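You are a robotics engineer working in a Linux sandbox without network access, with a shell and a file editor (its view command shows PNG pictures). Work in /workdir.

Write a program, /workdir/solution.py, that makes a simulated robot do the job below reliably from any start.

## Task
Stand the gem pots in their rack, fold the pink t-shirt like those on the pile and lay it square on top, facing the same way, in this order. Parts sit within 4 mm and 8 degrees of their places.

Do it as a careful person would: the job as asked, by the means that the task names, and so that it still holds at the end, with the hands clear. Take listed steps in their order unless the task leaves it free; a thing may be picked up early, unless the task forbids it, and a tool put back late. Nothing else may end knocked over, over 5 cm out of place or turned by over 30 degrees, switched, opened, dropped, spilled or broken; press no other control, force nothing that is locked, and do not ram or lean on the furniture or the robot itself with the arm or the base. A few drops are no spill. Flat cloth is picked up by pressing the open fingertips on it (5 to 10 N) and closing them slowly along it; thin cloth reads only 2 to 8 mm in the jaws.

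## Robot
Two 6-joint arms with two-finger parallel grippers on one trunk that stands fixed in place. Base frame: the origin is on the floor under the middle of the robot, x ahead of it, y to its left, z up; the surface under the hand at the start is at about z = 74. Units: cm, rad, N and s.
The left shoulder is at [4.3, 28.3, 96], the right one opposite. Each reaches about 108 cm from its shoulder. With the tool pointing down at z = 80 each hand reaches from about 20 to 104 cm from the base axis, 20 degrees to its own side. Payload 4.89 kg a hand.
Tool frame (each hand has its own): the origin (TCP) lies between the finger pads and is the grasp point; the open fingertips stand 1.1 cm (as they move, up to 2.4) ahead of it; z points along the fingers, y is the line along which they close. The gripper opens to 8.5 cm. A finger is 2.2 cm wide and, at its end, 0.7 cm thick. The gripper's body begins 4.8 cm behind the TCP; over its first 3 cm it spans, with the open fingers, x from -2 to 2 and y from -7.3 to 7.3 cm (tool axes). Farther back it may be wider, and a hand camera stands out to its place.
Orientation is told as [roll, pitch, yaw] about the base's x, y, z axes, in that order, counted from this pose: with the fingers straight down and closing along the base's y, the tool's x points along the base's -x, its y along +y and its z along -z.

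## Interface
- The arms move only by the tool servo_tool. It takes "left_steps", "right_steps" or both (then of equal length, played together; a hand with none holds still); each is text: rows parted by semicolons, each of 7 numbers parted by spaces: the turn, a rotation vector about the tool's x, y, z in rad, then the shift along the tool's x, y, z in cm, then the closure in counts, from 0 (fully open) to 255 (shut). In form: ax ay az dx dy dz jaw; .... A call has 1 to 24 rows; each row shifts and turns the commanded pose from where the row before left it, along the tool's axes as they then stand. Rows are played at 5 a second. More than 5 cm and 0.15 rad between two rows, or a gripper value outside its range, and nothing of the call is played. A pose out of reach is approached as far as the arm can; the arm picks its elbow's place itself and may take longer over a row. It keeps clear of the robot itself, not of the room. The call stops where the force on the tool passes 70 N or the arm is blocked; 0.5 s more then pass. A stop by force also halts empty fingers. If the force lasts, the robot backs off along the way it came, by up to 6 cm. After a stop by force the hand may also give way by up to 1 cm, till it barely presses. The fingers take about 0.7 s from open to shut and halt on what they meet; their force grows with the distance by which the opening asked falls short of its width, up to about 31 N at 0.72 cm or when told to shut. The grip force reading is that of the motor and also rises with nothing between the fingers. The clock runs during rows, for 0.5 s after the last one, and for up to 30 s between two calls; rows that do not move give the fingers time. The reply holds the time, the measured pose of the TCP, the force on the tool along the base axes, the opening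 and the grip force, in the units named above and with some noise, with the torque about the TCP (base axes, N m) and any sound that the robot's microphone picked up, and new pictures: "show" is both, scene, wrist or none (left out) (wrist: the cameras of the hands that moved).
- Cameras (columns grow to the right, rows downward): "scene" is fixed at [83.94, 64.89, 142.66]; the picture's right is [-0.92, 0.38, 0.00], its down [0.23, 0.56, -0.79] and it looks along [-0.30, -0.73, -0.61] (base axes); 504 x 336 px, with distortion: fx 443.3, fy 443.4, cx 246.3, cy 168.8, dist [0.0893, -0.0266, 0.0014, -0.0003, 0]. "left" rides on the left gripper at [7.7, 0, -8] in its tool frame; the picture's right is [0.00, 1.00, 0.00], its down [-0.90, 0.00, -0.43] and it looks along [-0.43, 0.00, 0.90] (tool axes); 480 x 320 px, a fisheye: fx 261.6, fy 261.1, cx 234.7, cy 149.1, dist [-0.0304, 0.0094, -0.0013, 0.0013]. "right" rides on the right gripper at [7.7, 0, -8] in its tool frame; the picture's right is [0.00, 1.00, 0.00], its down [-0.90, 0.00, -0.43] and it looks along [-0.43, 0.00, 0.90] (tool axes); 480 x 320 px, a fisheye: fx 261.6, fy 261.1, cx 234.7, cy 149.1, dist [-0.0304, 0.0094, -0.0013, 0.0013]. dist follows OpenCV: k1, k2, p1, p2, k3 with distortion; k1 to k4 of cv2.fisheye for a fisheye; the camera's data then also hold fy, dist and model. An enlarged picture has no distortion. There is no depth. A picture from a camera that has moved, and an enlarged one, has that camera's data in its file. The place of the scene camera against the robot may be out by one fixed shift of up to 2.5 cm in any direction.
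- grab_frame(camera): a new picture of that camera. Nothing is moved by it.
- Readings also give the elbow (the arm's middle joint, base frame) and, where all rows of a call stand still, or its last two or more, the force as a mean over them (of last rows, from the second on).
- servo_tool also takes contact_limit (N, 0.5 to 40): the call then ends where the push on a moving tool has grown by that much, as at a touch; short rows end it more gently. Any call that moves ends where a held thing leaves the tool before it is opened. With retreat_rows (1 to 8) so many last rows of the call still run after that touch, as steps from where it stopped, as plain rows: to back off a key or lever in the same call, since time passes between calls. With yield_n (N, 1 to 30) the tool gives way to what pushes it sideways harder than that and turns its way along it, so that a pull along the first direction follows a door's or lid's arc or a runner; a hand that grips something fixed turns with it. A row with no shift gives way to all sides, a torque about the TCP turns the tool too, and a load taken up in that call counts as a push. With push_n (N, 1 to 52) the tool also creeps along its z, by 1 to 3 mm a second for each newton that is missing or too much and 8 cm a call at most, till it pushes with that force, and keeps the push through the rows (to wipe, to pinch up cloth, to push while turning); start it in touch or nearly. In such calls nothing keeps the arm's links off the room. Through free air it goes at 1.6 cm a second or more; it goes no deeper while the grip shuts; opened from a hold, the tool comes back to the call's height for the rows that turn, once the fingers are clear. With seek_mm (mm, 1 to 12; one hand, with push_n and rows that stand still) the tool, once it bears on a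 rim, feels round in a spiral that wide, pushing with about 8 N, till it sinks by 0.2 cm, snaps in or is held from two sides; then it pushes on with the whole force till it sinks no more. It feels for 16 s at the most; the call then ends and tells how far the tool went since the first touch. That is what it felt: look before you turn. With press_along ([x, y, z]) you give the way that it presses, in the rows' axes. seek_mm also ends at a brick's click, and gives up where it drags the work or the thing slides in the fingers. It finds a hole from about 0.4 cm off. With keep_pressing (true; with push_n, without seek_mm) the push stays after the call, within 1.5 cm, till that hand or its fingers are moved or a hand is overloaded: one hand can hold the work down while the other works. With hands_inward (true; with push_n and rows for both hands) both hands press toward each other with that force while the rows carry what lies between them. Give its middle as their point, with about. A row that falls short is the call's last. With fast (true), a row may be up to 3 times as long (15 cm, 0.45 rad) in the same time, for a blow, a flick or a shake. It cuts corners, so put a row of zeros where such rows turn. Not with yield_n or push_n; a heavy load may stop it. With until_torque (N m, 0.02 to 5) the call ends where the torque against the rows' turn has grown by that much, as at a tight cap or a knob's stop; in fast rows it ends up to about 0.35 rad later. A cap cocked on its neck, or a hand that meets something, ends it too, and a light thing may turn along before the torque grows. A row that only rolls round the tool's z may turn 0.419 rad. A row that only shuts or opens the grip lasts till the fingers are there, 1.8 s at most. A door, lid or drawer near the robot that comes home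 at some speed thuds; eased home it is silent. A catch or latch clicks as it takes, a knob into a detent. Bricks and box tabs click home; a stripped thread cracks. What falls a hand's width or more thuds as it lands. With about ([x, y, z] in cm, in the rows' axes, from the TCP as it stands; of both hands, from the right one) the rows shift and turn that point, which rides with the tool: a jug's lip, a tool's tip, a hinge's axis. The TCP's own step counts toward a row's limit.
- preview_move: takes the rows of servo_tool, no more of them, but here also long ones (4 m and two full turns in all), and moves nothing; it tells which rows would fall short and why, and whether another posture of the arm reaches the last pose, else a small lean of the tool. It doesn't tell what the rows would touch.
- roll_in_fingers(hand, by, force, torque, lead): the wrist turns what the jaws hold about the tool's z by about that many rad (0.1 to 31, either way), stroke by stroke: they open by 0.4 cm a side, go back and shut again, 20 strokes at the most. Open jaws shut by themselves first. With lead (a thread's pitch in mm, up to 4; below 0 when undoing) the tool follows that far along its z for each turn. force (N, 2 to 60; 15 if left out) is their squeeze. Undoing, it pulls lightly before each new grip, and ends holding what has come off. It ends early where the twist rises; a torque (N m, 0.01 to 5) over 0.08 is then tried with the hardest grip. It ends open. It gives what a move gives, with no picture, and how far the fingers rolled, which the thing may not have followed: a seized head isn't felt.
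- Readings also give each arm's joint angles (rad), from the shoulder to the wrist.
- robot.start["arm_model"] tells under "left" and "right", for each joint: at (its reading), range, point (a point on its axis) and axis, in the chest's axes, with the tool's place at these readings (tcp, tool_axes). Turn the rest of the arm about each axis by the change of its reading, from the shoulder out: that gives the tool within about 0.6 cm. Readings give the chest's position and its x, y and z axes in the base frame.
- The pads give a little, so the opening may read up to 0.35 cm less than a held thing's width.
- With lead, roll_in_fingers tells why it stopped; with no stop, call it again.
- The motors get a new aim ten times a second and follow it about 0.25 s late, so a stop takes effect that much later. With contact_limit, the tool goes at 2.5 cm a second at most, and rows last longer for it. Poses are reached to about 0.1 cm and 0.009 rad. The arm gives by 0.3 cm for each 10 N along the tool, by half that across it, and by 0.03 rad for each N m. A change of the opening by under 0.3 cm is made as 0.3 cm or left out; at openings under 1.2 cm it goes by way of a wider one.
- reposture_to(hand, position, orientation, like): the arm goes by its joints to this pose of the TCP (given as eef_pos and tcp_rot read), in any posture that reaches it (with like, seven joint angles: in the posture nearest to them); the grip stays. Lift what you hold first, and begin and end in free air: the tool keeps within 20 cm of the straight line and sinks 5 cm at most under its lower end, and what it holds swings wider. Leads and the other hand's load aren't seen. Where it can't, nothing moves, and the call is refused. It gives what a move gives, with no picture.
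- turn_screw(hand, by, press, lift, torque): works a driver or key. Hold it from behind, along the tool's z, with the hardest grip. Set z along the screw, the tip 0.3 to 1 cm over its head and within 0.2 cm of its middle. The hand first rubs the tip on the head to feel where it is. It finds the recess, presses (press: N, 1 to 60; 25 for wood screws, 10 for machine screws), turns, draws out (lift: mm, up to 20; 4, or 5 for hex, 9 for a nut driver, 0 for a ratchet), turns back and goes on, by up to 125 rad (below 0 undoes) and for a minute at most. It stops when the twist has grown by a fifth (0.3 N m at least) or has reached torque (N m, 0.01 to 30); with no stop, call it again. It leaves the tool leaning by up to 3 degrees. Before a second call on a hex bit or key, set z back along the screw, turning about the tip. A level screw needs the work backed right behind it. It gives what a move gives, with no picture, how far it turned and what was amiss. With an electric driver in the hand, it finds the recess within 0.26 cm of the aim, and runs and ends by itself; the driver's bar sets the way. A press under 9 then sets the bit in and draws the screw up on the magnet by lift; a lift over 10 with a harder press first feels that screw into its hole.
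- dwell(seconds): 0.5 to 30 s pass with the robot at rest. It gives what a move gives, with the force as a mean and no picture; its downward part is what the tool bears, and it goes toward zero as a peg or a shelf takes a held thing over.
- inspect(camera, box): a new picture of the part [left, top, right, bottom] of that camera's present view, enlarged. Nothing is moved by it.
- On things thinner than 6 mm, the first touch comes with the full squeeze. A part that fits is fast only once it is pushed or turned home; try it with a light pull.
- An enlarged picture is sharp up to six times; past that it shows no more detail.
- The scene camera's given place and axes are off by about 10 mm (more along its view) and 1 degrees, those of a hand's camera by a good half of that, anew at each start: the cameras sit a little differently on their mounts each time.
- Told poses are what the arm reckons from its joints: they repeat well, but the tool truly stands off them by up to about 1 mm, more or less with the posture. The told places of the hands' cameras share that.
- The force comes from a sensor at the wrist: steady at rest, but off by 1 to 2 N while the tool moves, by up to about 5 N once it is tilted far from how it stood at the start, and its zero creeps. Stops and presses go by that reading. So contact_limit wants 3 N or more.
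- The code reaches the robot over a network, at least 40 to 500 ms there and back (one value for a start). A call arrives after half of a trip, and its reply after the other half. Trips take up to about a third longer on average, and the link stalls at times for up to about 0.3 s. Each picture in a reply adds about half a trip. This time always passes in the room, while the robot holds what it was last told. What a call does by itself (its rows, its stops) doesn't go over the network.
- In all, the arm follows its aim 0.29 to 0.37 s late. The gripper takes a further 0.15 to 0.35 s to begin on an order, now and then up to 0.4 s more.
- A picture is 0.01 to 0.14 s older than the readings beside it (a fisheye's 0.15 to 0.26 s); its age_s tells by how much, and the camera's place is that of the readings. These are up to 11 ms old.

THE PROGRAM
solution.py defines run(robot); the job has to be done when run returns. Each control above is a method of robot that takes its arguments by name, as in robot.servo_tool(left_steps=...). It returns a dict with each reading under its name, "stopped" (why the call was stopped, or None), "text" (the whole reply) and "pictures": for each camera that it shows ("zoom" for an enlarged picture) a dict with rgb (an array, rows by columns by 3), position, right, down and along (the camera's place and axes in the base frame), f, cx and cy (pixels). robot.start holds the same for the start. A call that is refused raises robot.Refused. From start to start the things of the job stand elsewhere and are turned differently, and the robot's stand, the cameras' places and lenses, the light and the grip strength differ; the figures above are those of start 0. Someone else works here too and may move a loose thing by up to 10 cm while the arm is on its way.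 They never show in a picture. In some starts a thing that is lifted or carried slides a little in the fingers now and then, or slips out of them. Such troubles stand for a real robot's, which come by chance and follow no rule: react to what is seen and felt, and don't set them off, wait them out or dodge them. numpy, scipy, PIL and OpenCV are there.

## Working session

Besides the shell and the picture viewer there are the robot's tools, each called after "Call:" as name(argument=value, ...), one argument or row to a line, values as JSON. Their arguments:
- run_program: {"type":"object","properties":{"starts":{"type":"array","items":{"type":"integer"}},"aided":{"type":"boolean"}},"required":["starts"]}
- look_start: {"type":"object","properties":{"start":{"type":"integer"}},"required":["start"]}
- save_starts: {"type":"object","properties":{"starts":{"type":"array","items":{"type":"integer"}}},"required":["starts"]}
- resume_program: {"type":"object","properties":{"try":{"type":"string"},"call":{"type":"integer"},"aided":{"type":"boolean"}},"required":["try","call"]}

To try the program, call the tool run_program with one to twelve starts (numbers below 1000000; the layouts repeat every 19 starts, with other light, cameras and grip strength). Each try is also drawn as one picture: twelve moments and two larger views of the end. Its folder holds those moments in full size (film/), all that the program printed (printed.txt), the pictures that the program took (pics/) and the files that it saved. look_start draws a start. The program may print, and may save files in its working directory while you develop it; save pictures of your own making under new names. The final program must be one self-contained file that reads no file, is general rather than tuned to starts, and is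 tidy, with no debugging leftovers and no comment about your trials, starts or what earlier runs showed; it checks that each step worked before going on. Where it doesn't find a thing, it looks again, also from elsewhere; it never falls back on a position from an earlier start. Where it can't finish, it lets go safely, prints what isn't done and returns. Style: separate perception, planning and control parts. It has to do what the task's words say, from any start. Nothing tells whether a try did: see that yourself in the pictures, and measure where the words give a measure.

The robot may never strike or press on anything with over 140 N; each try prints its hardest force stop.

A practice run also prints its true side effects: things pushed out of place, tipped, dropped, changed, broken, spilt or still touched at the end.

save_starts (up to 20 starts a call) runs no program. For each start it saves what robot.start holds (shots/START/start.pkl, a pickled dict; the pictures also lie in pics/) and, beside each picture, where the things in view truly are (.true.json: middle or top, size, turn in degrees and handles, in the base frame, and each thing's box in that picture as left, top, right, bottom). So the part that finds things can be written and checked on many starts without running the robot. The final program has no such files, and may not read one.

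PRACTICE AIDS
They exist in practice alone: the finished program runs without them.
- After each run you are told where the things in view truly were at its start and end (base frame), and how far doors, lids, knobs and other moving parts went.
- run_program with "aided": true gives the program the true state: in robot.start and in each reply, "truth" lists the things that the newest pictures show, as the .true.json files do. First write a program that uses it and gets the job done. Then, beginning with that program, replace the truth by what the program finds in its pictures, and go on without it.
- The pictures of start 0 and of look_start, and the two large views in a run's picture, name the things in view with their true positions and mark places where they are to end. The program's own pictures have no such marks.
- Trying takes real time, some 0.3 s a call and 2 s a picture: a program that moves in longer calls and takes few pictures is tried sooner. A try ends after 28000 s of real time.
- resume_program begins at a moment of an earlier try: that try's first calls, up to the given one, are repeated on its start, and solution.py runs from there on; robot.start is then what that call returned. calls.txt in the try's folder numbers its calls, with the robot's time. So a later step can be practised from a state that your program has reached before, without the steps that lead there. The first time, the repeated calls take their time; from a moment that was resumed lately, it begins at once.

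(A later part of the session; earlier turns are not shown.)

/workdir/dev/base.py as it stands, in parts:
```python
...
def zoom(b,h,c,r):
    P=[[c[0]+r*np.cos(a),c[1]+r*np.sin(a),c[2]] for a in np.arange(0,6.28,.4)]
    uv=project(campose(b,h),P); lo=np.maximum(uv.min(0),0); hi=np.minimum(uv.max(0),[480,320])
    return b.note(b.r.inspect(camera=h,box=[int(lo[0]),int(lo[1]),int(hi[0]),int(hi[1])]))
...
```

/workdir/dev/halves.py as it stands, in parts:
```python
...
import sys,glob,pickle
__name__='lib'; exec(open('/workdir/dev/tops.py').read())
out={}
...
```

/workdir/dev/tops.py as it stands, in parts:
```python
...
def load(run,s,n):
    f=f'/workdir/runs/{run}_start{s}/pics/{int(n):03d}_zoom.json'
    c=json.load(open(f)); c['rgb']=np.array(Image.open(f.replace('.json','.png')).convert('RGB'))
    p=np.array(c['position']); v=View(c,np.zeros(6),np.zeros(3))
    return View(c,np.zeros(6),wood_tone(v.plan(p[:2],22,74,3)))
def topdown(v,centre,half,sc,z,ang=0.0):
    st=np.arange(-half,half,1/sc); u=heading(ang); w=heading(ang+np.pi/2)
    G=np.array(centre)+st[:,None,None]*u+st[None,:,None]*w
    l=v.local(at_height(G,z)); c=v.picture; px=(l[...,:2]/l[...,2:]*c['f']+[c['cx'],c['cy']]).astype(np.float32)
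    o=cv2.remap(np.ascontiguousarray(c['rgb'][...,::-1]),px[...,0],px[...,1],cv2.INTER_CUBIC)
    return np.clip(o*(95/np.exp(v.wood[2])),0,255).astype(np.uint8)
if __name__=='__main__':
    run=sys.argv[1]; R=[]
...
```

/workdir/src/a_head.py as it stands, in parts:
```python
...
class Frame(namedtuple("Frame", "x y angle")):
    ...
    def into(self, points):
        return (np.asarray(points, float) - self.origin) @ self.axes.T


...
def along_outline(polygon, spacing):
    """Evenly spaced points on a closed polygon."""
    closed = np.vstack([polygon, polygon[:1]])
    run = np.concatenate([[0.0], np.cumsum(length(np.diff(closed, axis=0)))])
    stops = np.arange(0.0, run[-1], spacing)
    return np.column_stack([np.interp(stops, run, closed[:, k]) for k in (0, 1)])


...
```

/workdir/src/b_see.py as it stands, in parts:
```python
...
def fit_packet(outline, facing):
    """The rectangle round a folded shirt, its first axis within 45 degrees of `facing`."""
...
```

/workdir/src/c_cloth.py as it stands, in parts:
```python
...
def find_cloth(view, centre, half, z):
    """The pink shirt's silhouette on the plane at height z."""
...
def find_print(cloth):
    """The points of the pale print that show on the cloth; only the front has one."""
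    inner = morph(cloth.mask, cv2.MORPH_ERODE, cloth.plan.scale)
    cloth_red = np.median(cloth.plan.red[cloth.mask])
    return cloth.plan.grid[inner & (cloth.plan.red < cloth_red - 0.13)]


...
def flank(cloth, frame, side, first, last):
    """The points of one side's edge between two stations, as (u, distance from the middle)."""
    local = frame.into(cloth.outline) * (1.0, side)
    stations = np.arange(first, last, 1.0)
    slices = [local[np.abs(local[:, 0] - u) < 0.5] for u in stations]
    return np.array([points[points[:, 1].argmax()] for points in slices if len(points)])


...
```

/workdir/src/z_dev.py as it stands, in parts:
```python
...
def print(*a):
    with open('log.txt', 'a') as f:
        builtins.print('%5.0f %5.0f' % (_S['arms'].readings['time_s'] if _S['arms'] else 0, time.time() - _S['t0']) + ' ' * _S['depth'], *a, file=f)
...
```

View /workdir/view/t.png

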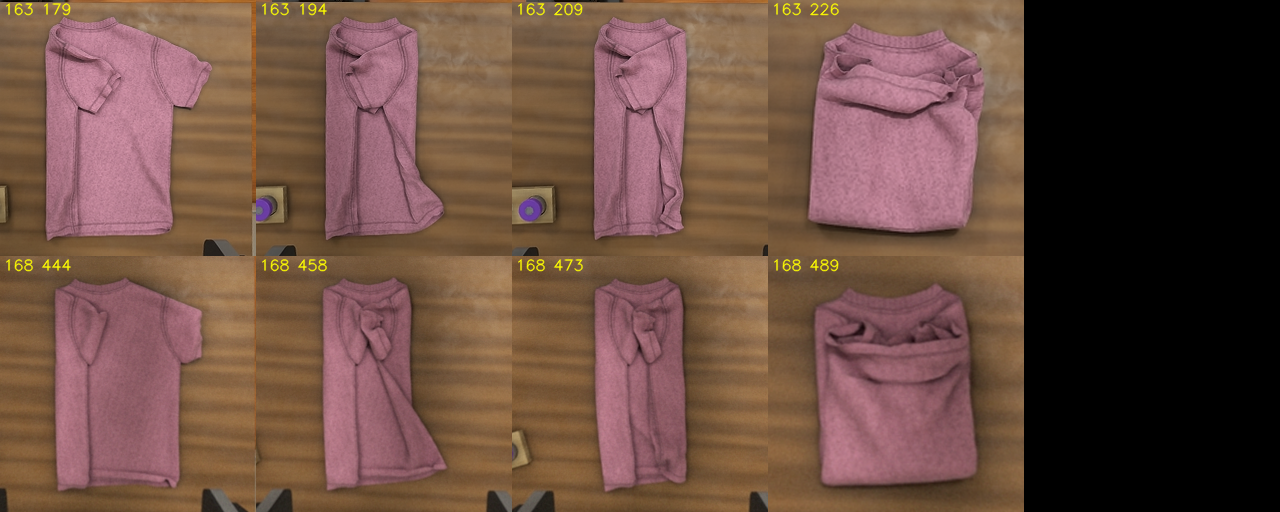

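```bash
cd /workdir; grep -n "^[A-Z_]* = " src/a_head.py src/c_cloth.py src/d_plan.py | cut -c1-170; grep -n "def flank" -A16 src/*.py | cut -c1-170; grep -n "def end_points" -A16 src/*.py | cut -c1-170; grep -n "def fit_packet" -A26 src/*.py | cut -c1-170; sed -n 190,230p runs/049_start163/calls.txt | cut -c1-200
```

```text
src/a_head.py:16:HANDS = ("left", "right")
src/a_head.py:17:OTHER = {"left": "right", "right": "left"}
src/a_head.py:18:SIDE = {"left": 1.0, "right": -1.0}
src/a_head.py:19:UP = np.array([0.0, 0.0, 1.0])
src/a_head.py:22:FINGERS_DOWN = np.diag([-1.0, 1.0, -1.0])
src/a_head.py:23:FULL_OPENING = 8.5
src/a_head.py:24:TIP = 2.4                       # from the TCP to the fingertips, jaws nearly shut
src/a_head.py:26:CAMERA_AT = np.array([7.7, 0.0, -8.0])
src/a_head.py:27:CAMERA_TILT = 0.444
src/a_head.py:28:ARM_BASE = {"left": np.array([6.0, 42.0, 96.0]), "right": np.array([6.0, -42.0, 96.0])}
src/a_head.py:30:NOMINAL_TABLE = 74.0
src/a_head.py:36:PILE_HEIGHT = 3.8
src/a_head.py:42:HALF_OUTLINE = [(1.0, 0.0), (0.0, 4.5), (1.3, 5.8), (4.3, 12.8), SLEEVE_TIP, CUFF_END,
src/a_head.py:44:SHIRT_OUTLINE = np.array(HALF_OUTLINE + [(u, -v) for u, v in HALF_OUTLINE[:0:-1]])
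src/a_head.py:51:MISHAPS = (Trouble, ValueError, IndexError, TypeError)      # the last three: an outline too odd to measure
src/d_plan.py:9:PARKED = {hand: Pose(np.array([45.0, 47.0 * SIDE[hand], 108.0]), FINGERS_DOWN, FULL_OPENING)
src/d_plan.py:11:LEANS = np.arange(0.0, 0.56, 0.05)              # with the camera on the low side of the hand
src/d_plan.py:12:FAR_LEANS = -np.arange(0.6, 0.81, 0.1)          # with the camera on its high side
src/d_plan.py:13:LOWEST_FOREARM = NOMINAL_TABLE + 11.5           # its axis, for it to clear the pots and the pile
src/d_plan.py:14:EASY_REACH = 97.0               # from the arm's base to a pinch, with a moderate lean
src/d_plan.py:15:CARRY_HEIGHT = 46.0             # of the fingertips, with the shirt hanging from them
src/d_plan.py:16:FOLD_ALLOWANCE = 2.0            # cloth that a crease and a pinch use up
src/d_plan.py:17:PRESSED_PACKET = 0.8            # the thickness of the halved shirt under a fingertip
src/d_plan.py:18:TRAILING = 0.6                  # lean of the fingers toward the robot, which keeps the wrists off it
src/d_plan.py:19:SCOOP_SWEEP = 3.2               # how far the outer fingertips sweep toward the packet
src/d_plan.py:20:FOLD_BITE = 1.25                # from an edge to the pinch that folds it in
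src/d_plan.py:381:STROKING = Hold({"left": 6.3, "right": -6.3}, {"left": -np.pi / 2, "right": np.pi / 2}, {"left": 0.15, "right": 0.15})
src/c_cloth.py:94:def flank(cloth, frame, side, first, last):
src/c_cloth.py-95-    """The points of one side's edge between two stations, as (u, distance from the middle)."""
src/c_cloth.py-96-    local = frame.into(cloth.outline) * (1.0, side)
src/c_cloth.py-97-    stations = np.arange(first, last, 1.0)
src/c_cloth.py-98-    slices = [local[np.abs(local[:, 0] - u) < 0.5] for u in stations]
src/c_cloth.py-99-    return np.array([points[points[:, 1].argmax()] for points in slices if len(points)])
src/c_cloth.py-100-
src/c_cloth.py-101-
src/c_cloth.py-102-def end_points(outline, packet, end):
src/c_cloth.py-103-    """The outermost points at one end of a packet, a finger's width in from its left and right."""
src/c_cloth.py-104-    local = packet.frame.into(outline) * (end, 1.0)
src/c_cloth.py-105-    near = local[(local[:, 0] > packet.half[0] - 10.0) & (local[:, 0] < packet.half[0] - 4.0)]
src/c_cloth.py-106-    points = []
src/c_cloth.py-107-    for side in (1.0, -1.0):
src/c_cloth.py-108-        across = np.median(near[side * near[:, 1] > 0, 1]) - side * 2.3
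src/c_cloth.py-109-        points.append((end * local[np.abs(local[:, 1] - across) < HALF_FINGER, 0].max(), across))
src/c_cloth.py-110-    return packet.frame.out(points)
src/c_cloth.py:102:def end_points(outline, packet, end):
src/c_cloth.py-103-    """The outermost points at one end of a packet, a finger's width in from its left and right."""
src/c_cloth.py-104-    local = packet.frame.into(outline) * (end, 1.0)
src/c_cloth.py-105-    near = local[(local[:, 0] > packet.half[0] - 10.0) & (local[:, 0] < packet.half[0] - 4.0)]
src/c_cloth.py-106-    points = []
src/c_cloth.py-107-    for side in (1.0, -1.0):
src/c_cloth.py-108-        across = np.median(near[side * near[:, 1] > 0, 1]) - side * 2.3
src/c_cloth.py-109-        points.append((end * local[np.abs(local[:, 1] - across) < HALF_FINGER, 0].max(), across))
src/c_cloth.py-110-    return packet.frame.out(points)
src/c_cloth.py-111-
src/c_cloth.py-112-
src/c_cloth.py-113-def misplacement(packet, pile):
src/c_cloth.py-114-    """How far a packet's corners would move if it were set square on the pile."""
src/c_cloth.py-115-    corners = box_corners(pile.half)
src/c_cloth.py-116-    return length(packet.frame.out(corners) - pile.frame.out(corners)).max()
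src/c_cloth.py-117-
src/c_cloth.py-118-
src/b_see.py:279:def fit_packet(outline, facing):
src/b_see.py-280-    """The rectangle round a folded shirt, its first axis within 45 degrees of `facing`."""
src/b_see.py-281-    points = along_outline(outline, 0.25)
src/b_see.py-282-    angle = facing + (np.radians(cv2.minAreaRect(points.astype(np.float32))[2]) - facing
src/b_see.py-283-                      + np.pi / 4) % (np.pi / 2) - np.pi / 4
src/b_see.py-284-    local = Frame(*area_and_middle(outline)[1], angle).into(points)
src/b_see.py-285-    flanks = [local[(np.abs(local[:, 0]) < 0.7 * local[:, 0].max()) & (sign * local[:, 1] > 0)]
src/b_see.py-286-              for sign in (1, -1)]
src/b_see.py-287-    angle += np.mean([np.arctan(np.polyfit(*flank.T, 1)[0]) for flank in flanks])
src/b_see.py-288-    local = Frame(0.0, 0.0, angle).into(points)
src/b_see.py-289-    low, high = np.percentile(local, [1.0, 99.0], axis=0)
src/b_see.py-290-    return Packet(Frame(*Frame(0.0, 0.0, angle).out((low + high) / 2), angle), (high - low) / 2)
src/b_see.py-291-
src/b_see.py-292-
src/b_see.py-293-def find_pile(view, centre, half, z):
src/b_see.py-294-    """The top shirt of the pile, its first axis toward the collar."""
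src/b_see.py-295-    plan = view.plan(centre, half, z, 6)
src/b_see.py-296-    for outline in plan.outlines(morph(plan.green(), cv2.MORPH_CLOSE, 3), 220.0):
src/b_see.py-297-        corners = cv2.boxPoints(cv2.minAreaRect(outline.astype(np.float32)))
src/b_see.py-298-        packet = fit_packet(outline, bearing(max(np.diff(corners[:3], axis=0), key=length)))
src/b_see.py-299-        if not 7.0 < packet.half[1] < packet.half[0] < 14.0:
src/b_see.py-300-            continue
src/b_see.py-301-        inside = plan.fill(outline)
src/b_see.py-302-        across = np.linspace(-0.9, 0.9, 30) * packet.half[1]
src/b_see.py-303-        filled = [plan.sample(inside, packet.frame.out([(end * (packet.half[0] - 0.8), v) for v in across])).mean()
src/b_see.py-304-                  for end in (1, -1)]
src/b_see.py-305-        # The collar's end is the ragged one; the fold at the other end is straight.
190 360.9 s preview_move
191 364.8 s servo_tool
192 364.9 s inspect
193 365.1 s preview_move
194 368.9 s servo_tool
195 370.4 s servo_tool
196 371.7 s servo_tool
197 373.0 s servo_tool
198 374.3 s servo_tool
199 375.6 s servo_tool
200 376.9 s servo_tool
201 380.6 s servo_tool
202 382.3 s servo_tool
203 382.4 s inspect
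204 382.6 s inspect
205 388.2 s servo_tool
206 390.1 s servo_tool
207 394.4 s servo_tool
208 396.6 s servo_tool
209 398.3 s servo_tool
210 399.6 s servo_tool
211 399.7 s preview_move
212 405.2 s servo_tool
213 406.6 s servo_tool
214 409.9 s servo_tool
215 412.0 s servo_tool
216 412.1 s inspect
217 415.4 s servo_tool
218 417.0 s servo_tool
219 418.3 s servo_tool
220 419.6 s servo_tool
221 420.9 s servo_tool
222 422.2 s servo_tool
223 423.5 s servo_tool
224 424.9 s servo_tool
225 426.6 s servo_tool
226 427.9 s servo_tool
227 428.0 s preview_move
228 433.5 s servo_tool
229 434.8 s servo_tool
230 434.9 s inspect
```

```bash
cd /workdir; python3 - <<'E'
import cv2,numpy as np
T=[cv2.resize(cv2.imread(f'runs/{d}/pics/{n}_zoom.png'),(640,427)) for d,n in (('049_start163',226),('049_start163',271),('049_start168',517),('049_start168',527))]
cv2.imwrite('view/s.png',np.vstack([np.hstack(T[:2]),np.hstack(T[2:])]))
E
```

```text
(no output)
```

View /workdir/view/s.png

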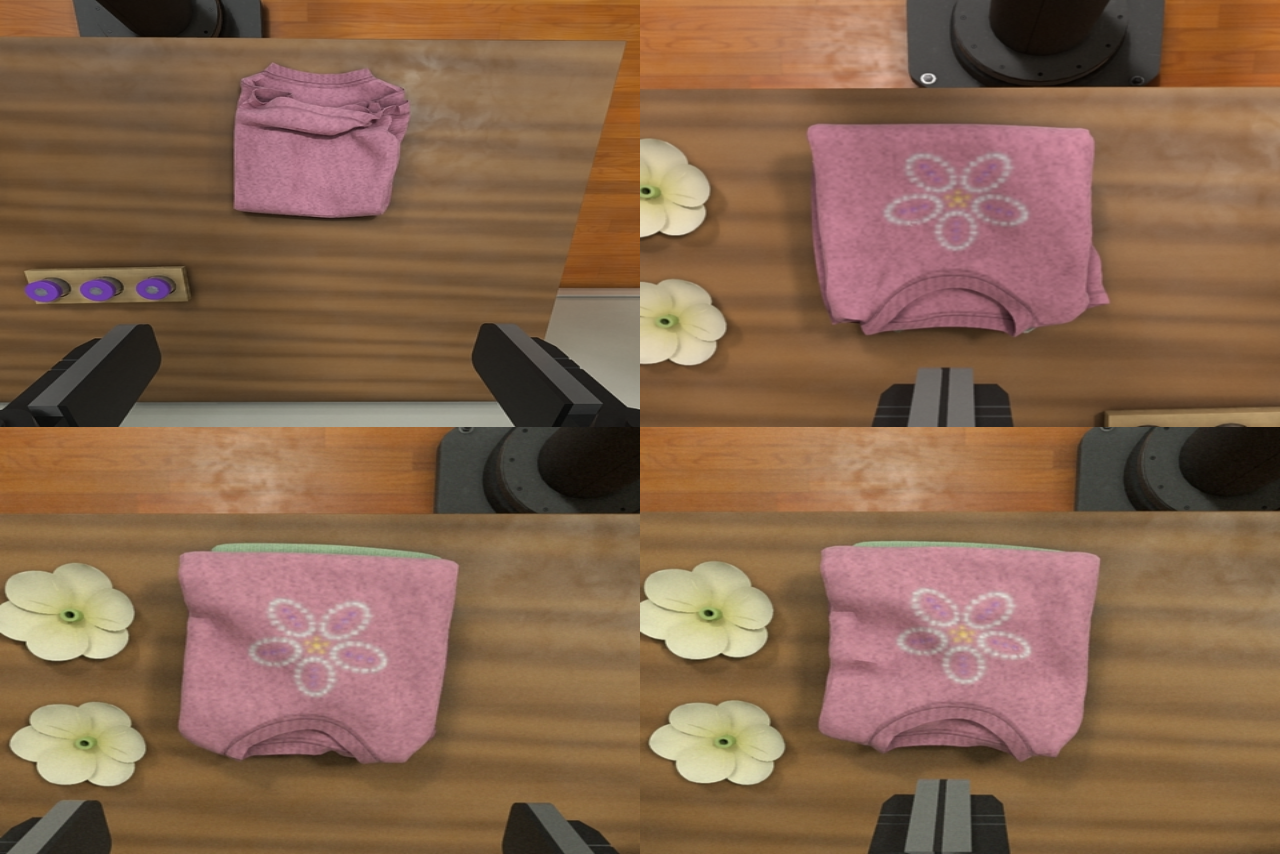

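```bash
cd /workdir; cat dev/judge.py | head -50; sed -n 30,46p src/a_head.py; sed -n 1,15p src/a_head.py; ls runs | cut -d_ -f1 | sort | uniq -c | tail -14
```

```text
# usage: judge.py RUN start:x,y,deg ...  measures the last on-pile picture against the last picture of the bare pile
import sys,glob,json,cv2,numpy as np
exec(open('/workdir/solution.py').read())
from PIL import Image
run=sys.argv[1]
for a in sys.argv[2:]:
    s,rest=a.split(':'); gx,gy,gd=map(float,rest.split(','))
    fr=Frame(gx,gy,np.radians(gd+90)); res={}
    for f in sorted(glob.glob(f'/workdir/runs/{run}_start{s}/pics/*zoom.json'),key=lambda f:int(f.split('/')[-1].split('_')[0])):
        c=json.load(open(f)); p=np.array(c['position'])
        if np.hypot(*(p[:2]-[gx,gy]))>22 or p[2]<110: continue
        c['rgb']=np.array(Image.open(f.replace('.json','.png')).convert('RGB'))
        v=View(c,np.zeros(6),np.zeros(3)); v=View(c,np.zeros(6),wood_tone(v.plan((gx,gy),22,74,3)))
        for name,z in (('green',77.6),('pink',79.2)):
            pl=v.plan((gx,gy),22,z,8); m=morph(getattr(pl,name)(),cv2.MORPH_CLOSE,4)
            o=pl.outlines(m,300)
            if o and length(area_and_middle(o[0])[1]-(gx,gy))<4:
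                l=fr.into(o[0]); res[name]=(l.min(0),l.max(0),area_and_middle(o[0])[0])
    g,p=res['green'],res['pink']
    print(s,'green',np.round(g[1]-g[0],1),'pink',np.round(p[1]-p[0],1),'edges past green: crease %.1f collar %.1f right %.1f left %.1f'%(g[0][0]-p[0][0],p[1][0]-g[1][0],g[0][1]-p[0][1],p[1][1]-g[1][1]),'fill %.2f (green %.2f)'%(p[2]/np.prod(p[1]-p[0]),g[2]/np.prod(g[1]-g[0])))
NOMINAL_TABLE = 74.0

# The things of the job.
LID_RADIUS, LID_THICKNESS, LID_MIDDLE, POT_MIDDLE = 2.0, 0.92, 3.33, 1.9
RACK_HALF, RACK_HEIGHT = np.array([10.0, 3.4]), 1.7
WELLS, WELL_RADIUS, WELL_FLOOR = (-6.8, 0.0, 6.8), 2.02, 0.6
PILE_HEIGHT = 3.8

# The flat shirt: u runs from the collar to the hem, v across.
SHIRT_LENGTH, HALF_BODY = 42.3, 15.5
PRINT_SIZE, PRINT_TO_SEAM, PRINT_TO_TOP, COLLAR_RADIUS = 9.0, 7.7, 15.0, 5.5
SLEEVE_TIP, CUFF_END, ARMPIT = (10.3, 23.7), (18.8, 19.3), (18.3, 15.9)
HALF_OUTLINE = [(1.0, 0.0), (0.0, 4.5), (1.3, 5.8), (4.3, 12.8), SLEEVE_TIP, CUFF_END,
                ARMPIT, (SHIRT_LENGTH, HALF_BODY)]
SHIRT_OUTLINE = np.array(HALF_OUTLINE + [(u, -v) for u, v in HALF_OUTLINE[:0:-1]])


"""Stand the gem pots in their rack, then spread, fold and stack the pink t-shirt.

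Parts of this file: geometry, perception (pictures to places), planning (places to
poses), control (poses to robot calls) and the job itself. Units: cm, rad, N.
"""
import re
from collections import namedtuple
from itertools import product

import cv2
import numpy as np
from scipy.optimize import least_squares
from scipy.spatial import cKDTree
from scipy.spatial.transform import Rotation

      1 035
     12 036
      1 037
      1 038
      1 039
     12 040
      1 041
      1 042
     12 043
     12 044
      1 045
      1 047
     12 048
     12 049
```

```bash
cd /workdir; cat > dev/stick.py <<'E'
# side stick-out of the last on-pile picture of each try
import sys,glob,json,cv2,numpy as np
exec(open('/workdir/dev/tops.py').read().split("if __name__")[0])
def sticking_out(cloth, packet):
    local, excess = packet.frame.into(along_outline(cloth.outline, 0.25)), 0.0
    for side in (1.0, -1.0):
        stations, widths = flank(cloth, packet.frame, side, 1.5 - packet.half[0], packet.half[0] - 4.0).T
        line = least_squares(lambda p: np.polyval(p, stations) - widths, (0.0, np.median(widths)), loss="cauchy", f_scale=0.2).x
        excess = max(excess, (side * local[:, 1] - np.polyval(line, local[:, 0])).max())
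    return excess
T=[]
for run in sys.argv[1:]:
    for d in sorted(glob.glob(f'/workdir/runs/{run}_start*')):
        s=d.split('start')[1]
        fs=sorted(glob.glob(d+'/pics/*zoom.json'),key=lambda f:int(f.split('/')[-1].split('_')[0]))
        for f in fs[::-1][:4]:
            n=int(f.split('/')[-1].split('_')[0]); v=load(run,s,n)
            if v.position[1]>-5: continue
            c=find_cloth(v,v.position[:2],30,79.3)
            if c is None or not c.whole or not 300<c.area<560: continue
            p=fit_packet(c.outline,0.0)
            if p.half[0]<p.half[1]: p=fit_packet(c.outline,np.pi/2)
            pr=find_print(c)
            if len(pr) and np.median(p.frame.into(pr)[:,0])>0: p=fit_packet(c.outline,p.frame.angle+np.pi)
            e=sticking_out(c,p)
            o=topdown(v,p.frame.origin,15,5.3,79.3,p.frame.angle+np.pi)[:158,:158]
            cv2.putText(o,f'{s} {e:.2f}',(3,12),0,0.45,(0,255,255),1,cv2.LINE_AA); T.append((e,o)); break
T.sort(key=lambda t:-t[0]); print(np.round([t[0] for t in T],2)); T=[t[1] for t in T][:32]
while len(T)%8: T.append(np.zeros_like(T[0]))
cv2.imwrite('/workdir/view/t.png',np.vstack([np.hstack(T[i:i+8]) for i in range(0,len(T),8)]))
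E
python3 dev/stick.py 040 043 044 048 049
```

```text
[0.63 0.49 0.48 0.41 0.37 0.37 0.35 0.34 0.32 0.29 0.28 0.27 0.27 0.27
 0.27 0.27 0.27 0.26 0.26 0.24 0.23 0.23 0.22 0.22 0.21 0.21 0.2  0.2
 0.2  0.19 0.19 0.18 0.18 0.18 0.17 0.17 0.17 0.16 0.16 0.15 0.15 0.14
 0.14 0.14 0.14 0.13 0.12 0.12 0.11 0.11 0.11 0.1  0.08 0.08 0.07]
numpy/_core/fromnumeric.py:3860: RuntimeWarning: Mean of empty slice.
  return _methods._mean(a, axis=axis, dtype=dtype,
numpy/_core/_methods.py:136: RuntimeWarning: invalid value encountered in divide
  ret = um.true_divide(
```

View /workdir/view/t.png

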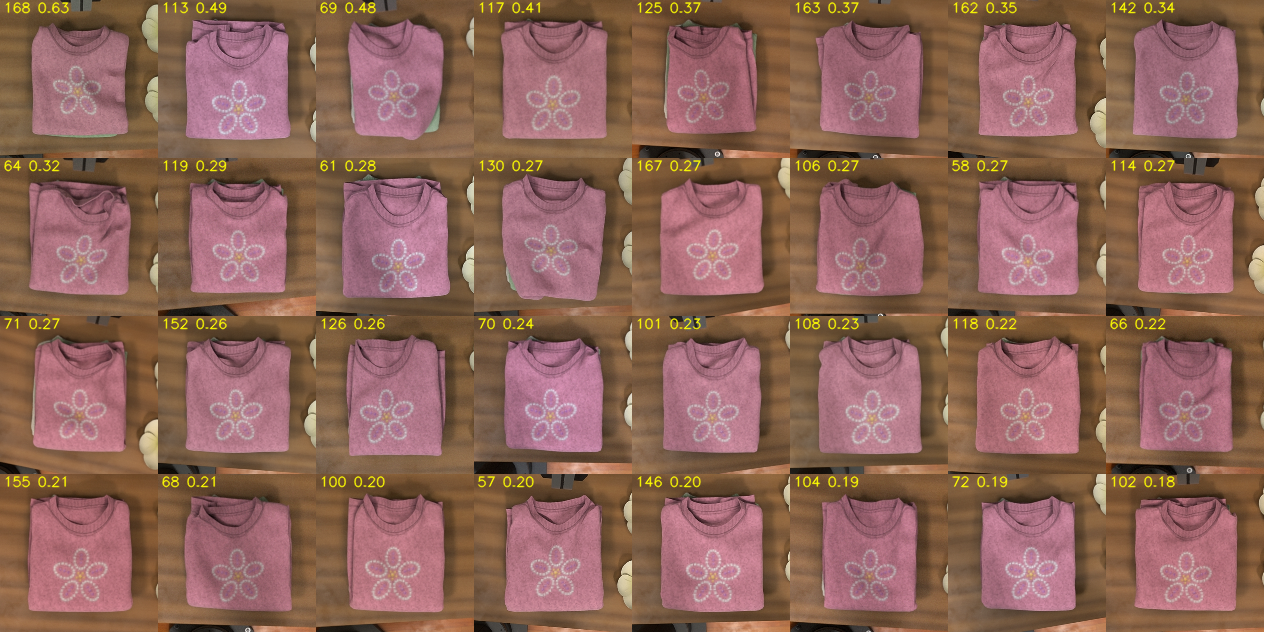

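```bash
cd /workdir; cat > /tmp/m.py <<'E'
exec(open('/workdir/dev/tops.py').read().split("if __name__")[0])
T=[]
for s,n in (('163',271),('168',527)):
    v=load('049',s,n); c=find_cloth(v,v.position[:2],30,79.3); p=fit_packet(c.outline,0.0)
    print(v.position, p)
    o=topdown(v,p.frame.origin,15,20,79.3,p.frame.angle+np.pi)
    for k in range(0,600,20): cv2.line(o,(k,0),(k,6),(255,255,255),1); cv2.line(o,(k,135),(k,138),(255,255,0),1)
    T.append(o)
cv2.imwrite('/workdir/view/t.png',np.hstack(T))
E
python3 /tmp/m.py
```

```text
[ 50.44 -13.16 121.26] Packet(frame=Frame(x=np.float64(51.08959457858908), y=np.float64(-13.507555487922867), angle=np.float64(0.055946508940942885)), half=array([10.91504505, 10.05677262]))
[ 45.04 -42.35 121.14] Packet(frame=Frame(x=np.float64(45.41985073517164), y=np.float64(-42.83143643040495), angle=np.float64(-0.04446709787487902)), half=array([10.34950813,  9.19314345]))
```

View /workdir/view/t.png

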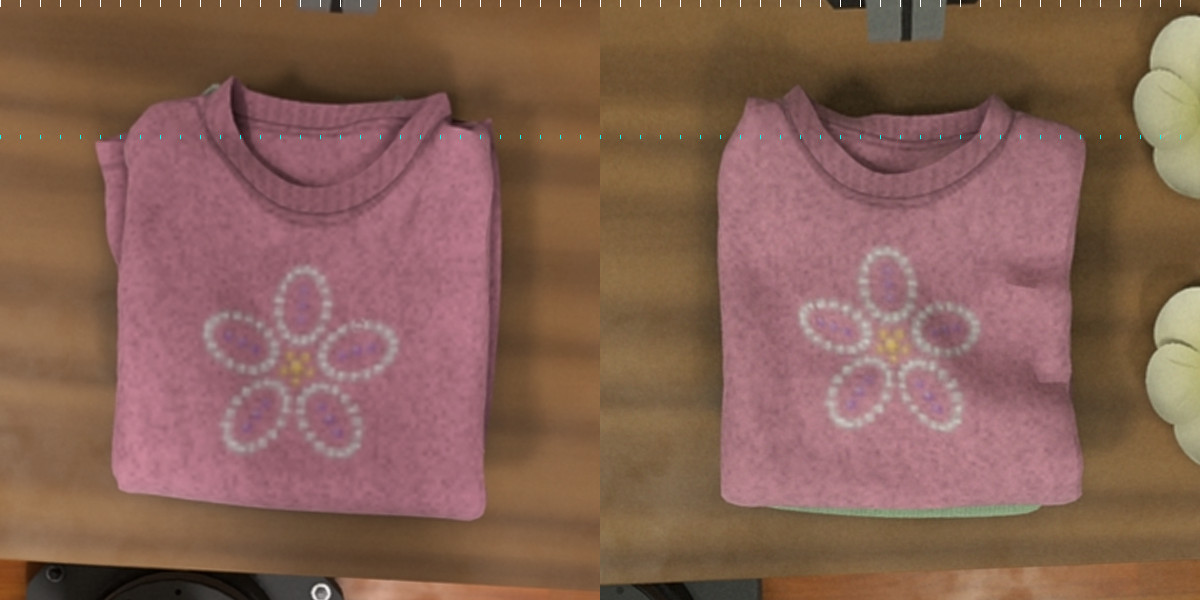

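```bash
cd /workdir; cat >> /tmp/m.py <<'E'
v=load('049','163',271); c=find_cloth(v,v.position[:2],30,79.3); p=fit_packet(c.outline,0.0)
for side in (1,-1): print(np.round(flank(c,p.frame,side,-11,11),2).T)
E
python3 /tmp/m.py; grep -n "def find_cloth" -A22 src/b_see.py
```

```text
[ 50.44 -13.16 121.26] Packet(frame=Frame(x=np.float64(51.08959457858908), y=np.float64(-13.507555487922867), angle=np.float64(0.055946508940942885)), half=array([10.91504505, 10.05677262]))
[ 45.04 -42.35 121.14] Packet(frame=Frame(x=np.float64(45.41985073517164), y=np.float64(-42.83143643040495), angle=np.float64(-0.04446709787487902)), half=array([10.34950813,  9.19314345]))
[[-10.5   -9.56  -8.7   -8.46  -7.26  -6.36  -5.46  -4.27  -3.37  -2.47
   -0.74  -0.44   0.76   2.41   3.47   3.76   5.49   6.37   7.14   7.74
    8.63   9.69]
 [ -0.68   8.71   9.29   9.44   9.37   9.32   9.27   9.2    9.15   9.1
    9.2    9.19   9.12   9.43   9.74   9.75   9.84   9.86  10.16  10.13
    8.49   7.51]]
[[-10.66  -9.85  -8.73  -7.53  -6.63  -5.73  -4.63  -3.73  -2.53  -1.63
   -0.73   0.47   1.37   2.26   3.46   4.06   5.49   6.09   7.21   7.74
    8.57   9.54]
 [  9.07   9.32   9.18   9.25   9.3    9.35   9.61   9.66   9.73   9.78
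    9.83   9.89   9.94   9.99  10.06  10.1    9.97  10.01   9.87   9.7
    9.55   7.59]]
```

```bash
cd /workdir; cat src/z_dev.py; cat > dev/lone.py <<'E'
import sys,warnings; warnings.simplefilter('ignore')
exec(open('/workdir/dev/tops.py').read().split("if __name__")[0])
T=[]
for run in sys.argv[1:]:
    for d in sorted(glob.glob(f'/workdir/runs/{run}_start*')):
        s=d.split('start')[1]; seq=[]
        for f in sorted(glob.glob(d+'/pics/*zoom.json'),key=lambda f:int(f.split('/')[-1].split('_')[0])):
            n=int(f.split('/')[-1].split('_')[0]); j=json.load(open(f))
            if n<100 or j['position'][2]<120 or j['position'][1]<-5: continue
            v=load(run,s,n); c=find_cloth(v,v.position[:2],45,74.8)
            if c is None or not c.whole: continue
            seq.append((n,v,c,np.ptp(c.outline,axis=0)))
        for a,b,c in zip(seq,seq[1:],seq[2:]):
            if 38<a[3][0]<47 and 22.5<a[3][1]<29 and 38<b[3][0]<47 and b[3][1]<23:
                for n,v,cl,_ in (a,b,c):
                    o=topdown(v,(cl.outline.min(0)+cl.outline.max(0))/2,24,5,74.8)[:240,50:190]
                    cv2.putText(o,f'{s} {n}',(3,12),0,0.45,(0,255,255),1,cv2.LINE_AA); T.append(o)
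while len(T)%9: T.append(np.zeros_like(T[0]))
print(len(T)); cv2.imwrite('/workdir/view/t.png',np.vstack([np.hstack(T[i:i+9]) for i in range(0,len(T),9)]))
E
python3 dev/lone.py 043 044 048 049
```

```text
# ---- dev harness
import builtins, pickle, time, traceback, os
np.set_printoptions(precision=2, suppress=True, linewidth=220)
_S = dict(n=0, arms=None, t0=time.time(), depth=0)
def print(*a):
    with open('log.txt', 'a') as f:
        builtins.print('%5.0f %5.0f' % (_S['arms'].readings['time_s'] if _S['arms'] else 0, time.time() - _S['t0']) + ' ' * _S['depth'], *a, file=f)
def _f(v):
    if isinstance(v, (Cloth,)): return 'Cloth(a=%.0f whole=%s)' % (v.area, v.whole)
    if isinstance(v, (View, Plan, Workplace, Arms, Eyes, ShirtJob, PotJob, Room)): return ''
    if isinstance(v, Pose): return 'P%s' % v.position
    if isinstance(v, dict): return '{' + ' '.join('%s:%s' % (str(k)[0], _f(x)) for k, x in v.items()) + '}'
    if isinstance(v, (tuple, list)): return '(' + ' '.join(_f(x) for x in v[:6]) + ')'
    if isinstance(v, (float, np.floating)): return '%.2f' % v
    return str(v).replace('\n', '')[:90]
def _st():
    r = _S['arms'].readings
    return ' | '.join('%s F%s o%.2f' % (np.round(r[h + '_eef_pos'], 2).tolist(), r[h + '_force'], r[h + '_opening']) for h in HANDS)
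def _trace(owner, name, state=False, enter=False):
    old = owner[name] if isinstance(owner, dict) else getattr(owner, name)
    def new(*a, **k):
        if enter: print('>', name, _f(a))
        _S['depth'] += 1
        try: out = old(*a, **k)
        finally: _S['depth'] -= 1
        if not enter or out is not None or state: print('<', name, '' if enter else _f(a) if not state and name != 'choose' else '', '=', _f(out), _st() if state else '')
        return out
    if isinstance(owner, dict): owner[name] = new
    else: setattr(owner, name, new)
def _image(plan, wood):
    t = plan.tone + wood
    im = np.exp(np.dstack([t[..., 1] + t[..., 2], t[..., 2], t[..., 0] + t[..., 2]]))
    return np.ascontiguousarray(np.clip(im * 105 / np.exp(wood[2]) * 0.8, 0, 255).astype(np.uint8))
_find_cloth = find_cloth
def find_cloth(view, centre, half, z):
    c = _find_cloth(view, centre, half, z); _S['n'] += 1
    plan = view.plan(centre, 32 if half > 25 else 20, z, 7 if half > 25 else 11.2); im = _image(plan, view.wood)
    pickle.dump((view.picture, view.position, view.axes, view.wood, centre, half, z), open('c%02d.pkl' % _S['n'], 'wb'))
    _S['im'] = (plan, im); _save()
    return c
def _save():
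    im = _S['im'][1].copy(); cv2.putText(im, '%s c%d' % (os.path.basename(os.getcwd()), _S['n']), (3, 14), 0, 0.5, (0, 255, 255), 1, cv2.LINE_AA)
    cv2.imwrite('c%02d.png' % _S['n'], im)
def _mark(points, colour, r=3):
    plan, im = _S['im']
    for p in points: cv2.circle(im, tuple(int(round(v)) for v in plan.to_pixels(p)), r, colour, -1)
    _save()
_pinch = ShirtJob.pinch
def _p(self, pinches, *a, **k):
    for h, p in (pinches or {}).items():
        d = heading(p.yaw + np.pi / 2) * 2
        if 'im' in _S: _mark([p.xy + d, p.xy - d], (255, 255, 0) if h == 'left' else (0, 255, 0), 2)
    return _pinch(self, pinches, *a, **k)
ShirtJob.pinch = _p
_play = Arms.play
def _pl(self, *a, **k):
    if time.time() - _S['t0'] > LIMIT: raise TimeoutError('dev limit')
    out = _play(self, *a, **k)
    if out: print('STOP', out[:40] if 'contact_limit' in k else out, _st())
    return out
Arms.play = _pl
_init = Arms.__init__
class _R:
    def __init__(self, robot): self.r = robot
    def __getattr__(self, n): return getattr(self.r, n)
    def servo_tool(self, **k):
        out = self.r.servo_tool(**k); t = out['text']
        for w in ('thud', 'short', 'click', 'seek', 'felt', 'slid', 'sank'):
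            if w in t: print('TEXT', [l[:200] for l in t.split('\n') if w in l]); break
        return out
def _i(self, robot): _init(self, _R(robot)); _S['arms'] = self
Arms.__init__ = _i
G = globals()
_fl = fit_lid
def fit_lid(view, xy, z, free):
    out = _fl(view, xy, z, free)
    if free and out and (z > 77.5): print('lid', _f(out), 'dz %.2f' % (out.z - z), 'dxy', out.xy - xy if z > 80 else '')
    return out
for n in ('misplacement', 'collar_offset', 'flaw_of', 'find_hem', 'lies_flat', 'is_face_up', 'find_fallen_pot', 'plan_pot', 'place_for_folding', 'place_for_opening', 'place_for_dragging'): _trace(G, n)
for n in ('survey', 'calibrate'): _trace(Workplace, n)
for n in ('inspect_rack', 'sight_pot', 'aim_at_well'): _trace(PotJob, n)
for n in ('pick', 'insert'): _trace(PotJob, n, state=True)
for n in ('lay_by_ends', 'lay_by_corners', 'lay_by_hem', 'fold_over', 'stack', 'draw_out'): _trace(ShirtJob, n, enter=True)
for n in ('tauten',): _trace(ShirtJob, n, state=True)
for n in ('shut', 'press'): _trace(Arms, n, state=True)
_inspect_rack = PotJob.inspect_rack
def _ir(self):
    out = _inspect_rack(self); w = wells_of(self.place.room.rack)
    print('rack', _f(self.place.room.rack), 'seated err', [np.round(p - w[length(w - p).argmin()], 2).tolist() for p in self.seated]); return out
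PotJob.inspect_rack = _ir
LIMIT = 3600
_can = Arms.can
def _c(self, steps):
    out = _can(self, steps)
    if not out: print('cannot', _f(steps[min(1, len(steps) - 1)]))
    return out
Arms.can = _c
_trace(ShirtJob, 'choose'); _trace(ShirtJob, 'left_behind'); _trace(G, 'fit_packet') if 0 else 0
_mp = ShirtJob.run
def _m(self):
    r = self.room; _S['pile'] = r.pile
    print('STATE', repr(dict(room=[r.z, r.near, r.far, r.left, list(r.rack), list(r.pile.frame), list(r.pile.half)], mounts={h: list(self.eyes.mounts[h].round(4)) for h in HANDS}, woods={h: list(self.eyes.woods[h].round(3)) for h in HANDS})).replace('np.float64', '').replace('np.float32', ''))
    _mp(self)
ShirtJob.run = _m
def truth(job):
    for t in job.arms.robot.grab_frame(camera='right').get('truth', []):
        if 'pink' in t['name']: print('TRUTH', *[t[k] for k in ('centre', 'corners', 'top_z', 'neck')])
_sop = ShirtJob.see_on_pile
def _s(self):
    c = _sop(self); pile = self.room.pile
    _mark(pile.frame.out(along_outline(box_corners(pile.half), 1.0)), (0, 255, 255), 1)
    if c is not None:
        k = fit_packet(c.outline, pile.frame.angle)
        print('ONPILE off', pile.frame.into(k.frame.origin), 'ang %.1f' % np.degrees(k.frame.angle - pile.frame.angle), 'size', 2 * k.half, 'fill %.2f' % (c.area / 4 / np.prod(k.half)))
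    return c
ShirtJob.see_on_pile = _s
_gp = ShirtJob.scoop
def _g(self, packet, station, inward):
    print('PACKET', 2 * packet.half, 'station %.2f inward %.2f' % (station, inward))
    out = _gp(self, packet, station, inward); print('scooped', _st()); return out
ShirtJob.scoop = _g
_lb = ShirtJob.left_behind
def _l(self, hand, frame, shoulder):
    keep = self.eyes.view
    def view(*a):
        v = keep(*a); _S['k'] = _S.get('k', 0) + 1
        pickle.dump((v.picture, v.position, v.axes, v.wood, shoulder, frame.angle, 74.4), open('lb%d_%s.pkl' % (_S['k'], hand), 'wb')); return v
    self.eyes.view = view
    try: return _lb(self, hand, frame, shoulder)
    finally: del self.eyes.view
ShirtJob.left_behind = _l
_trace(PotJob, 'stand_up', state=True)
def restore(robot, st):
    robot.start['pictures'] = {h: robot.grab_frame(camera=h)['pictures'][h] for h in HANDS}
    place = Workplace(robot); z, near, far, left, rack, pile, half = st['room']
    place.room = Room(z, near, far, left, Frame(*rack), Packet(Frame(*pile), np.array(half)))
    place.eyes.mounts = {h: np.array(v) for h, v in st['mounts'].items()}; place.eyes.woods = {h: np.array(v) for h, v in st['woods'].items()}
    return ShirtJob(place)
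_run = run
def run(robot):
    try: DEV(robot) if 'DEV' in G else _run(robot)
    except Exception: print(traceback.format_exc())
    try:
        p = robot.start['pictures']['scene'] if 'scene' in robot.start['pictures'] else robot.grab_frame(camera='scene')['pictures']['scene']
        c = np.array([*_S['pile'].frame.origin, 78.0]) - p['position']
        u, v = (p['f'] * (c @ p[k]) / (c @ p['along']) + p[o] for k, o in (('right', 'cx'), ('down', 'cy')))
        u, v = np.clip(u, 66, 437), np.clip(v, 44, 291)
        cv2.imwrite('end.png', robot.inspect(camera='scene', box=[int(u - 66), int(v - 44), int(u + 66), int(v + 44)])['pictures']['zoom']['rgb'][..., ::-1])
    except Exception: pass
    try:
        for t in robot.grab_frame(camera='scene').get('truth', []):
            if 'pink' in t['name'] or 'green' in t['name']: print('TRUTH', *[t.get(k, '') for k in ('centre', 'yaw', 'corners', 'top_z', 'neck')])
    except Exception: pass
    print('END')
def relief(job, name):
    pile = job.room.pile; z = job.room.z; centre = pile.frame.origin
    views = [job.eyes.look('right', at_height(pile.frame.out((2.0, v)), z + 5), 19.0, 36.0, lean=-0.25) for v in (-5.0, 5.0)]
    levels = np.arange(z + 2.0, z + 11.0, 0.2)
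    def texture(view, z):
        light = view.plan(centre, 14.0, z, 10).light
        light = light - cv2.GaussianBlur(light, (0, 0), 3)
        return light / np.sqrt(cv2.GaussianBlur(light ** 2, (0, 0), 4) + 1e-5)
    scores = np.array([cv2.GaussianBlur(texture(views[0], z) * texture(views[1], z), (0, 0), 5) for z in levels])
    h = levels[scores.argmax(axis=0)]; plan = views[0].plan(centre, 14.0, z + 5.5, 10)
    col = cv2.applyColorMap(np.clip((h - z - 3) / 7 * 255, 0, 255).astype(np.uint8), cv2.COLORMAP_TURBO); col[scores.max(axis=0) < 0.25] = 0
    im = np.vstack([_image(plan, views[0].wood), col]); cv2.putText(im, os.path.basename(os.getcwd())[-2:] + ' ' + name, (3, 14), 0, 0.5, (0, 255, 255), 1, cv2.LINE_AA)
    cv2.imwrite('r_%s.png' % name, im)
    us = np.arange(-10, 11, 2.0)
    for v in (-6.0, 0.0, 6.0): print('relief', name, v, plan.sample(h, pile.frame.out([(u, v) for u in us])).astype(float).round(1) - z)
18
```

View /workdir/view/t.png

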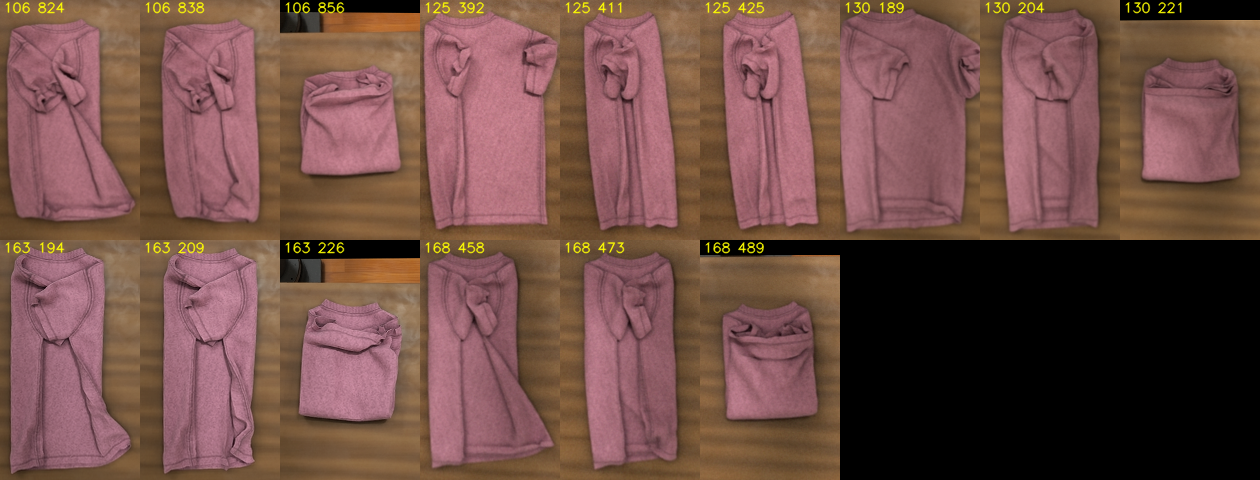

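```bash
cd /workdir; grep -n inspect runs/049_start163/calls.txt | tail -12; ls runs/049_start163/pics | grep zoom.png | tail -12 | tr '\n' ' '; grep -n "def survey" -A62 src/e_control.py src/f_pots.py | cut -d- -f3- | cut -c1-150; cat dev/build.sh
```

```text
106:106 188.9 s inspect
128:128 241.3 s inspect
146:146 271.2 s inspect
160:160 302.7 s inspect
174:174 324.2 s inspect
189:189 360.7 s inspect
192:192 364.9 s inspect
203:203 382.4 s inspect
204:204 382.6 s inspect
216:216 412.1 s inspect
230:230 434.9 s inspect
233:233 440.5 s inspect
132_zoom.png 159_zoom.png 179_zoom.png 194_zoom.png 209_zoom.png 226_zoom.png 229_zoom.png 241_zoom.png 242_zoom.png 256_zoom.png 271_zoom.png 274_zoom.png src/f_pots.py:41:    def survey(self):
        """Find the table's edges, the rack and the pile; gives the pots' places."""
        pots, found = [], dict(near=None, far=None, left=None, rack=None, pile=None)
        for number, views in enumerate(self.overviews()):
            if number == 0:
                for hand, middle, view in views:
                    self.eyes.woods[hand] = wood_tone(view.plan(middle * (1.0, 0.6), 22.0, self.room.z, 2))
                views = [(hand, middle, self.eyes.develop(hand, view.picture)) for hand, middle, view in views]
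            pots = max(pots, self.lids_in(views), key=len)
            for hand, middle, view in views:
                seen = dict(zip(found, find_table(view.plan(middle, 55.0, self.room.z, 2)))) if hand == "left" else {}
                seen["rack"] = find_rack(view, middle, 40.0, self.room.z + RACK_HEIGHT)
                seen["pile"] = find_pile(view, middle, 45.0, self.room.z + PILE_HEIGHT)
                found.update({name: thing for name, thing in seen.items() if thing is not None})
            if len(pots) >= len(WELLS) and all(thing is not None for thing in found.values()):
                break
        missing = [name for name, thing in found.items() if thing is None] + ([] if pots else ["pots"])
        if missing:
            raise Trouble("could not find: " + ", ".join(missing))
        self.room = self.room._replace(**found)
        return pots

    def calibrate(self, pots):
        """Learn the cameras' mounting errors by viewing the lids from several sides."""
        middle, sightings = self.on_table(np.median(pots, axis=0), LID_MIDDLE), []
        lids = np.array([self.on_table(pot, LID_MIDDLE + WELL_FLOOR * (
            box_distance(self.room.rack, RACK_HALF, pot) < 0.0)) for pot in pots])
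        for hand in HANDS:
            for yaw, height, lean in ((0.0, 44.0, -0.25), (1.3, 26.0, -0.1), (-1.3, 26.0, -0.4)):
                view = self.eyes.look(hand, middle, 16.0, height, yaw=yaw, lean=lean)
                for lid in find_lids(view, middle[:2], 25.0, middle[2], free=True):
                    gaps = length(lids[:, :2] - lid.xy)
                    if lid.round and gaps.min() < 3.0:
                        sightings.append((hand, view, gaps.argmin(), view.local(at_height(lid.xy, lid.z))))
        self.eyes.mounts, lids = calibrate(sightings, lids)
        return list(lids[:, :2])

    def let_go(self):
        """Put down whatever the hands hold where they are, and lift them clear."""
        arms = self.arms
        for hand in HANDS:
            if arms.aims[hand].opening == 0.0 and arms.opening(hand) > 2.0:
                drop = arms.tip(hand)[2] - self.room.z - 1.0
                arms.play([arms.offset([hand], -UP * drop)], pace=1.0, contact_limit=5.0)
        arms.play([arms.offset(HANDS, opening=5.5)], rest=2)
        arms.rise(self.room.z + SAFE_HEIGHT)

    def withdraw(self):
        self.let_go()
        self.arms.play(self.arms.parking([PARKED]), rest=2)


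class PotJob:
    """Stands the pots in the rack."""

    def __init__(self, place, pots):
        self.place, self.arms, self.eyes = place, place.arms, place.eyes
        self.loose, self.seated, self.spots = list(pots), [], list(pots)

    def run(self):
        for _ in range(10):
            try:
                empty = self.inspect_rack()
#!/bin/bash
# usage: build.sh [final | dev [extra.py]]
cd /workdir
cat src/[a-y]_*.py > solution.py
if [ "$1" != final ]; then cat src/z_dev.py $2 >> solution.py; fi
python3 -c "exec(open('solution.py').read())" && wc -l solution.py
```

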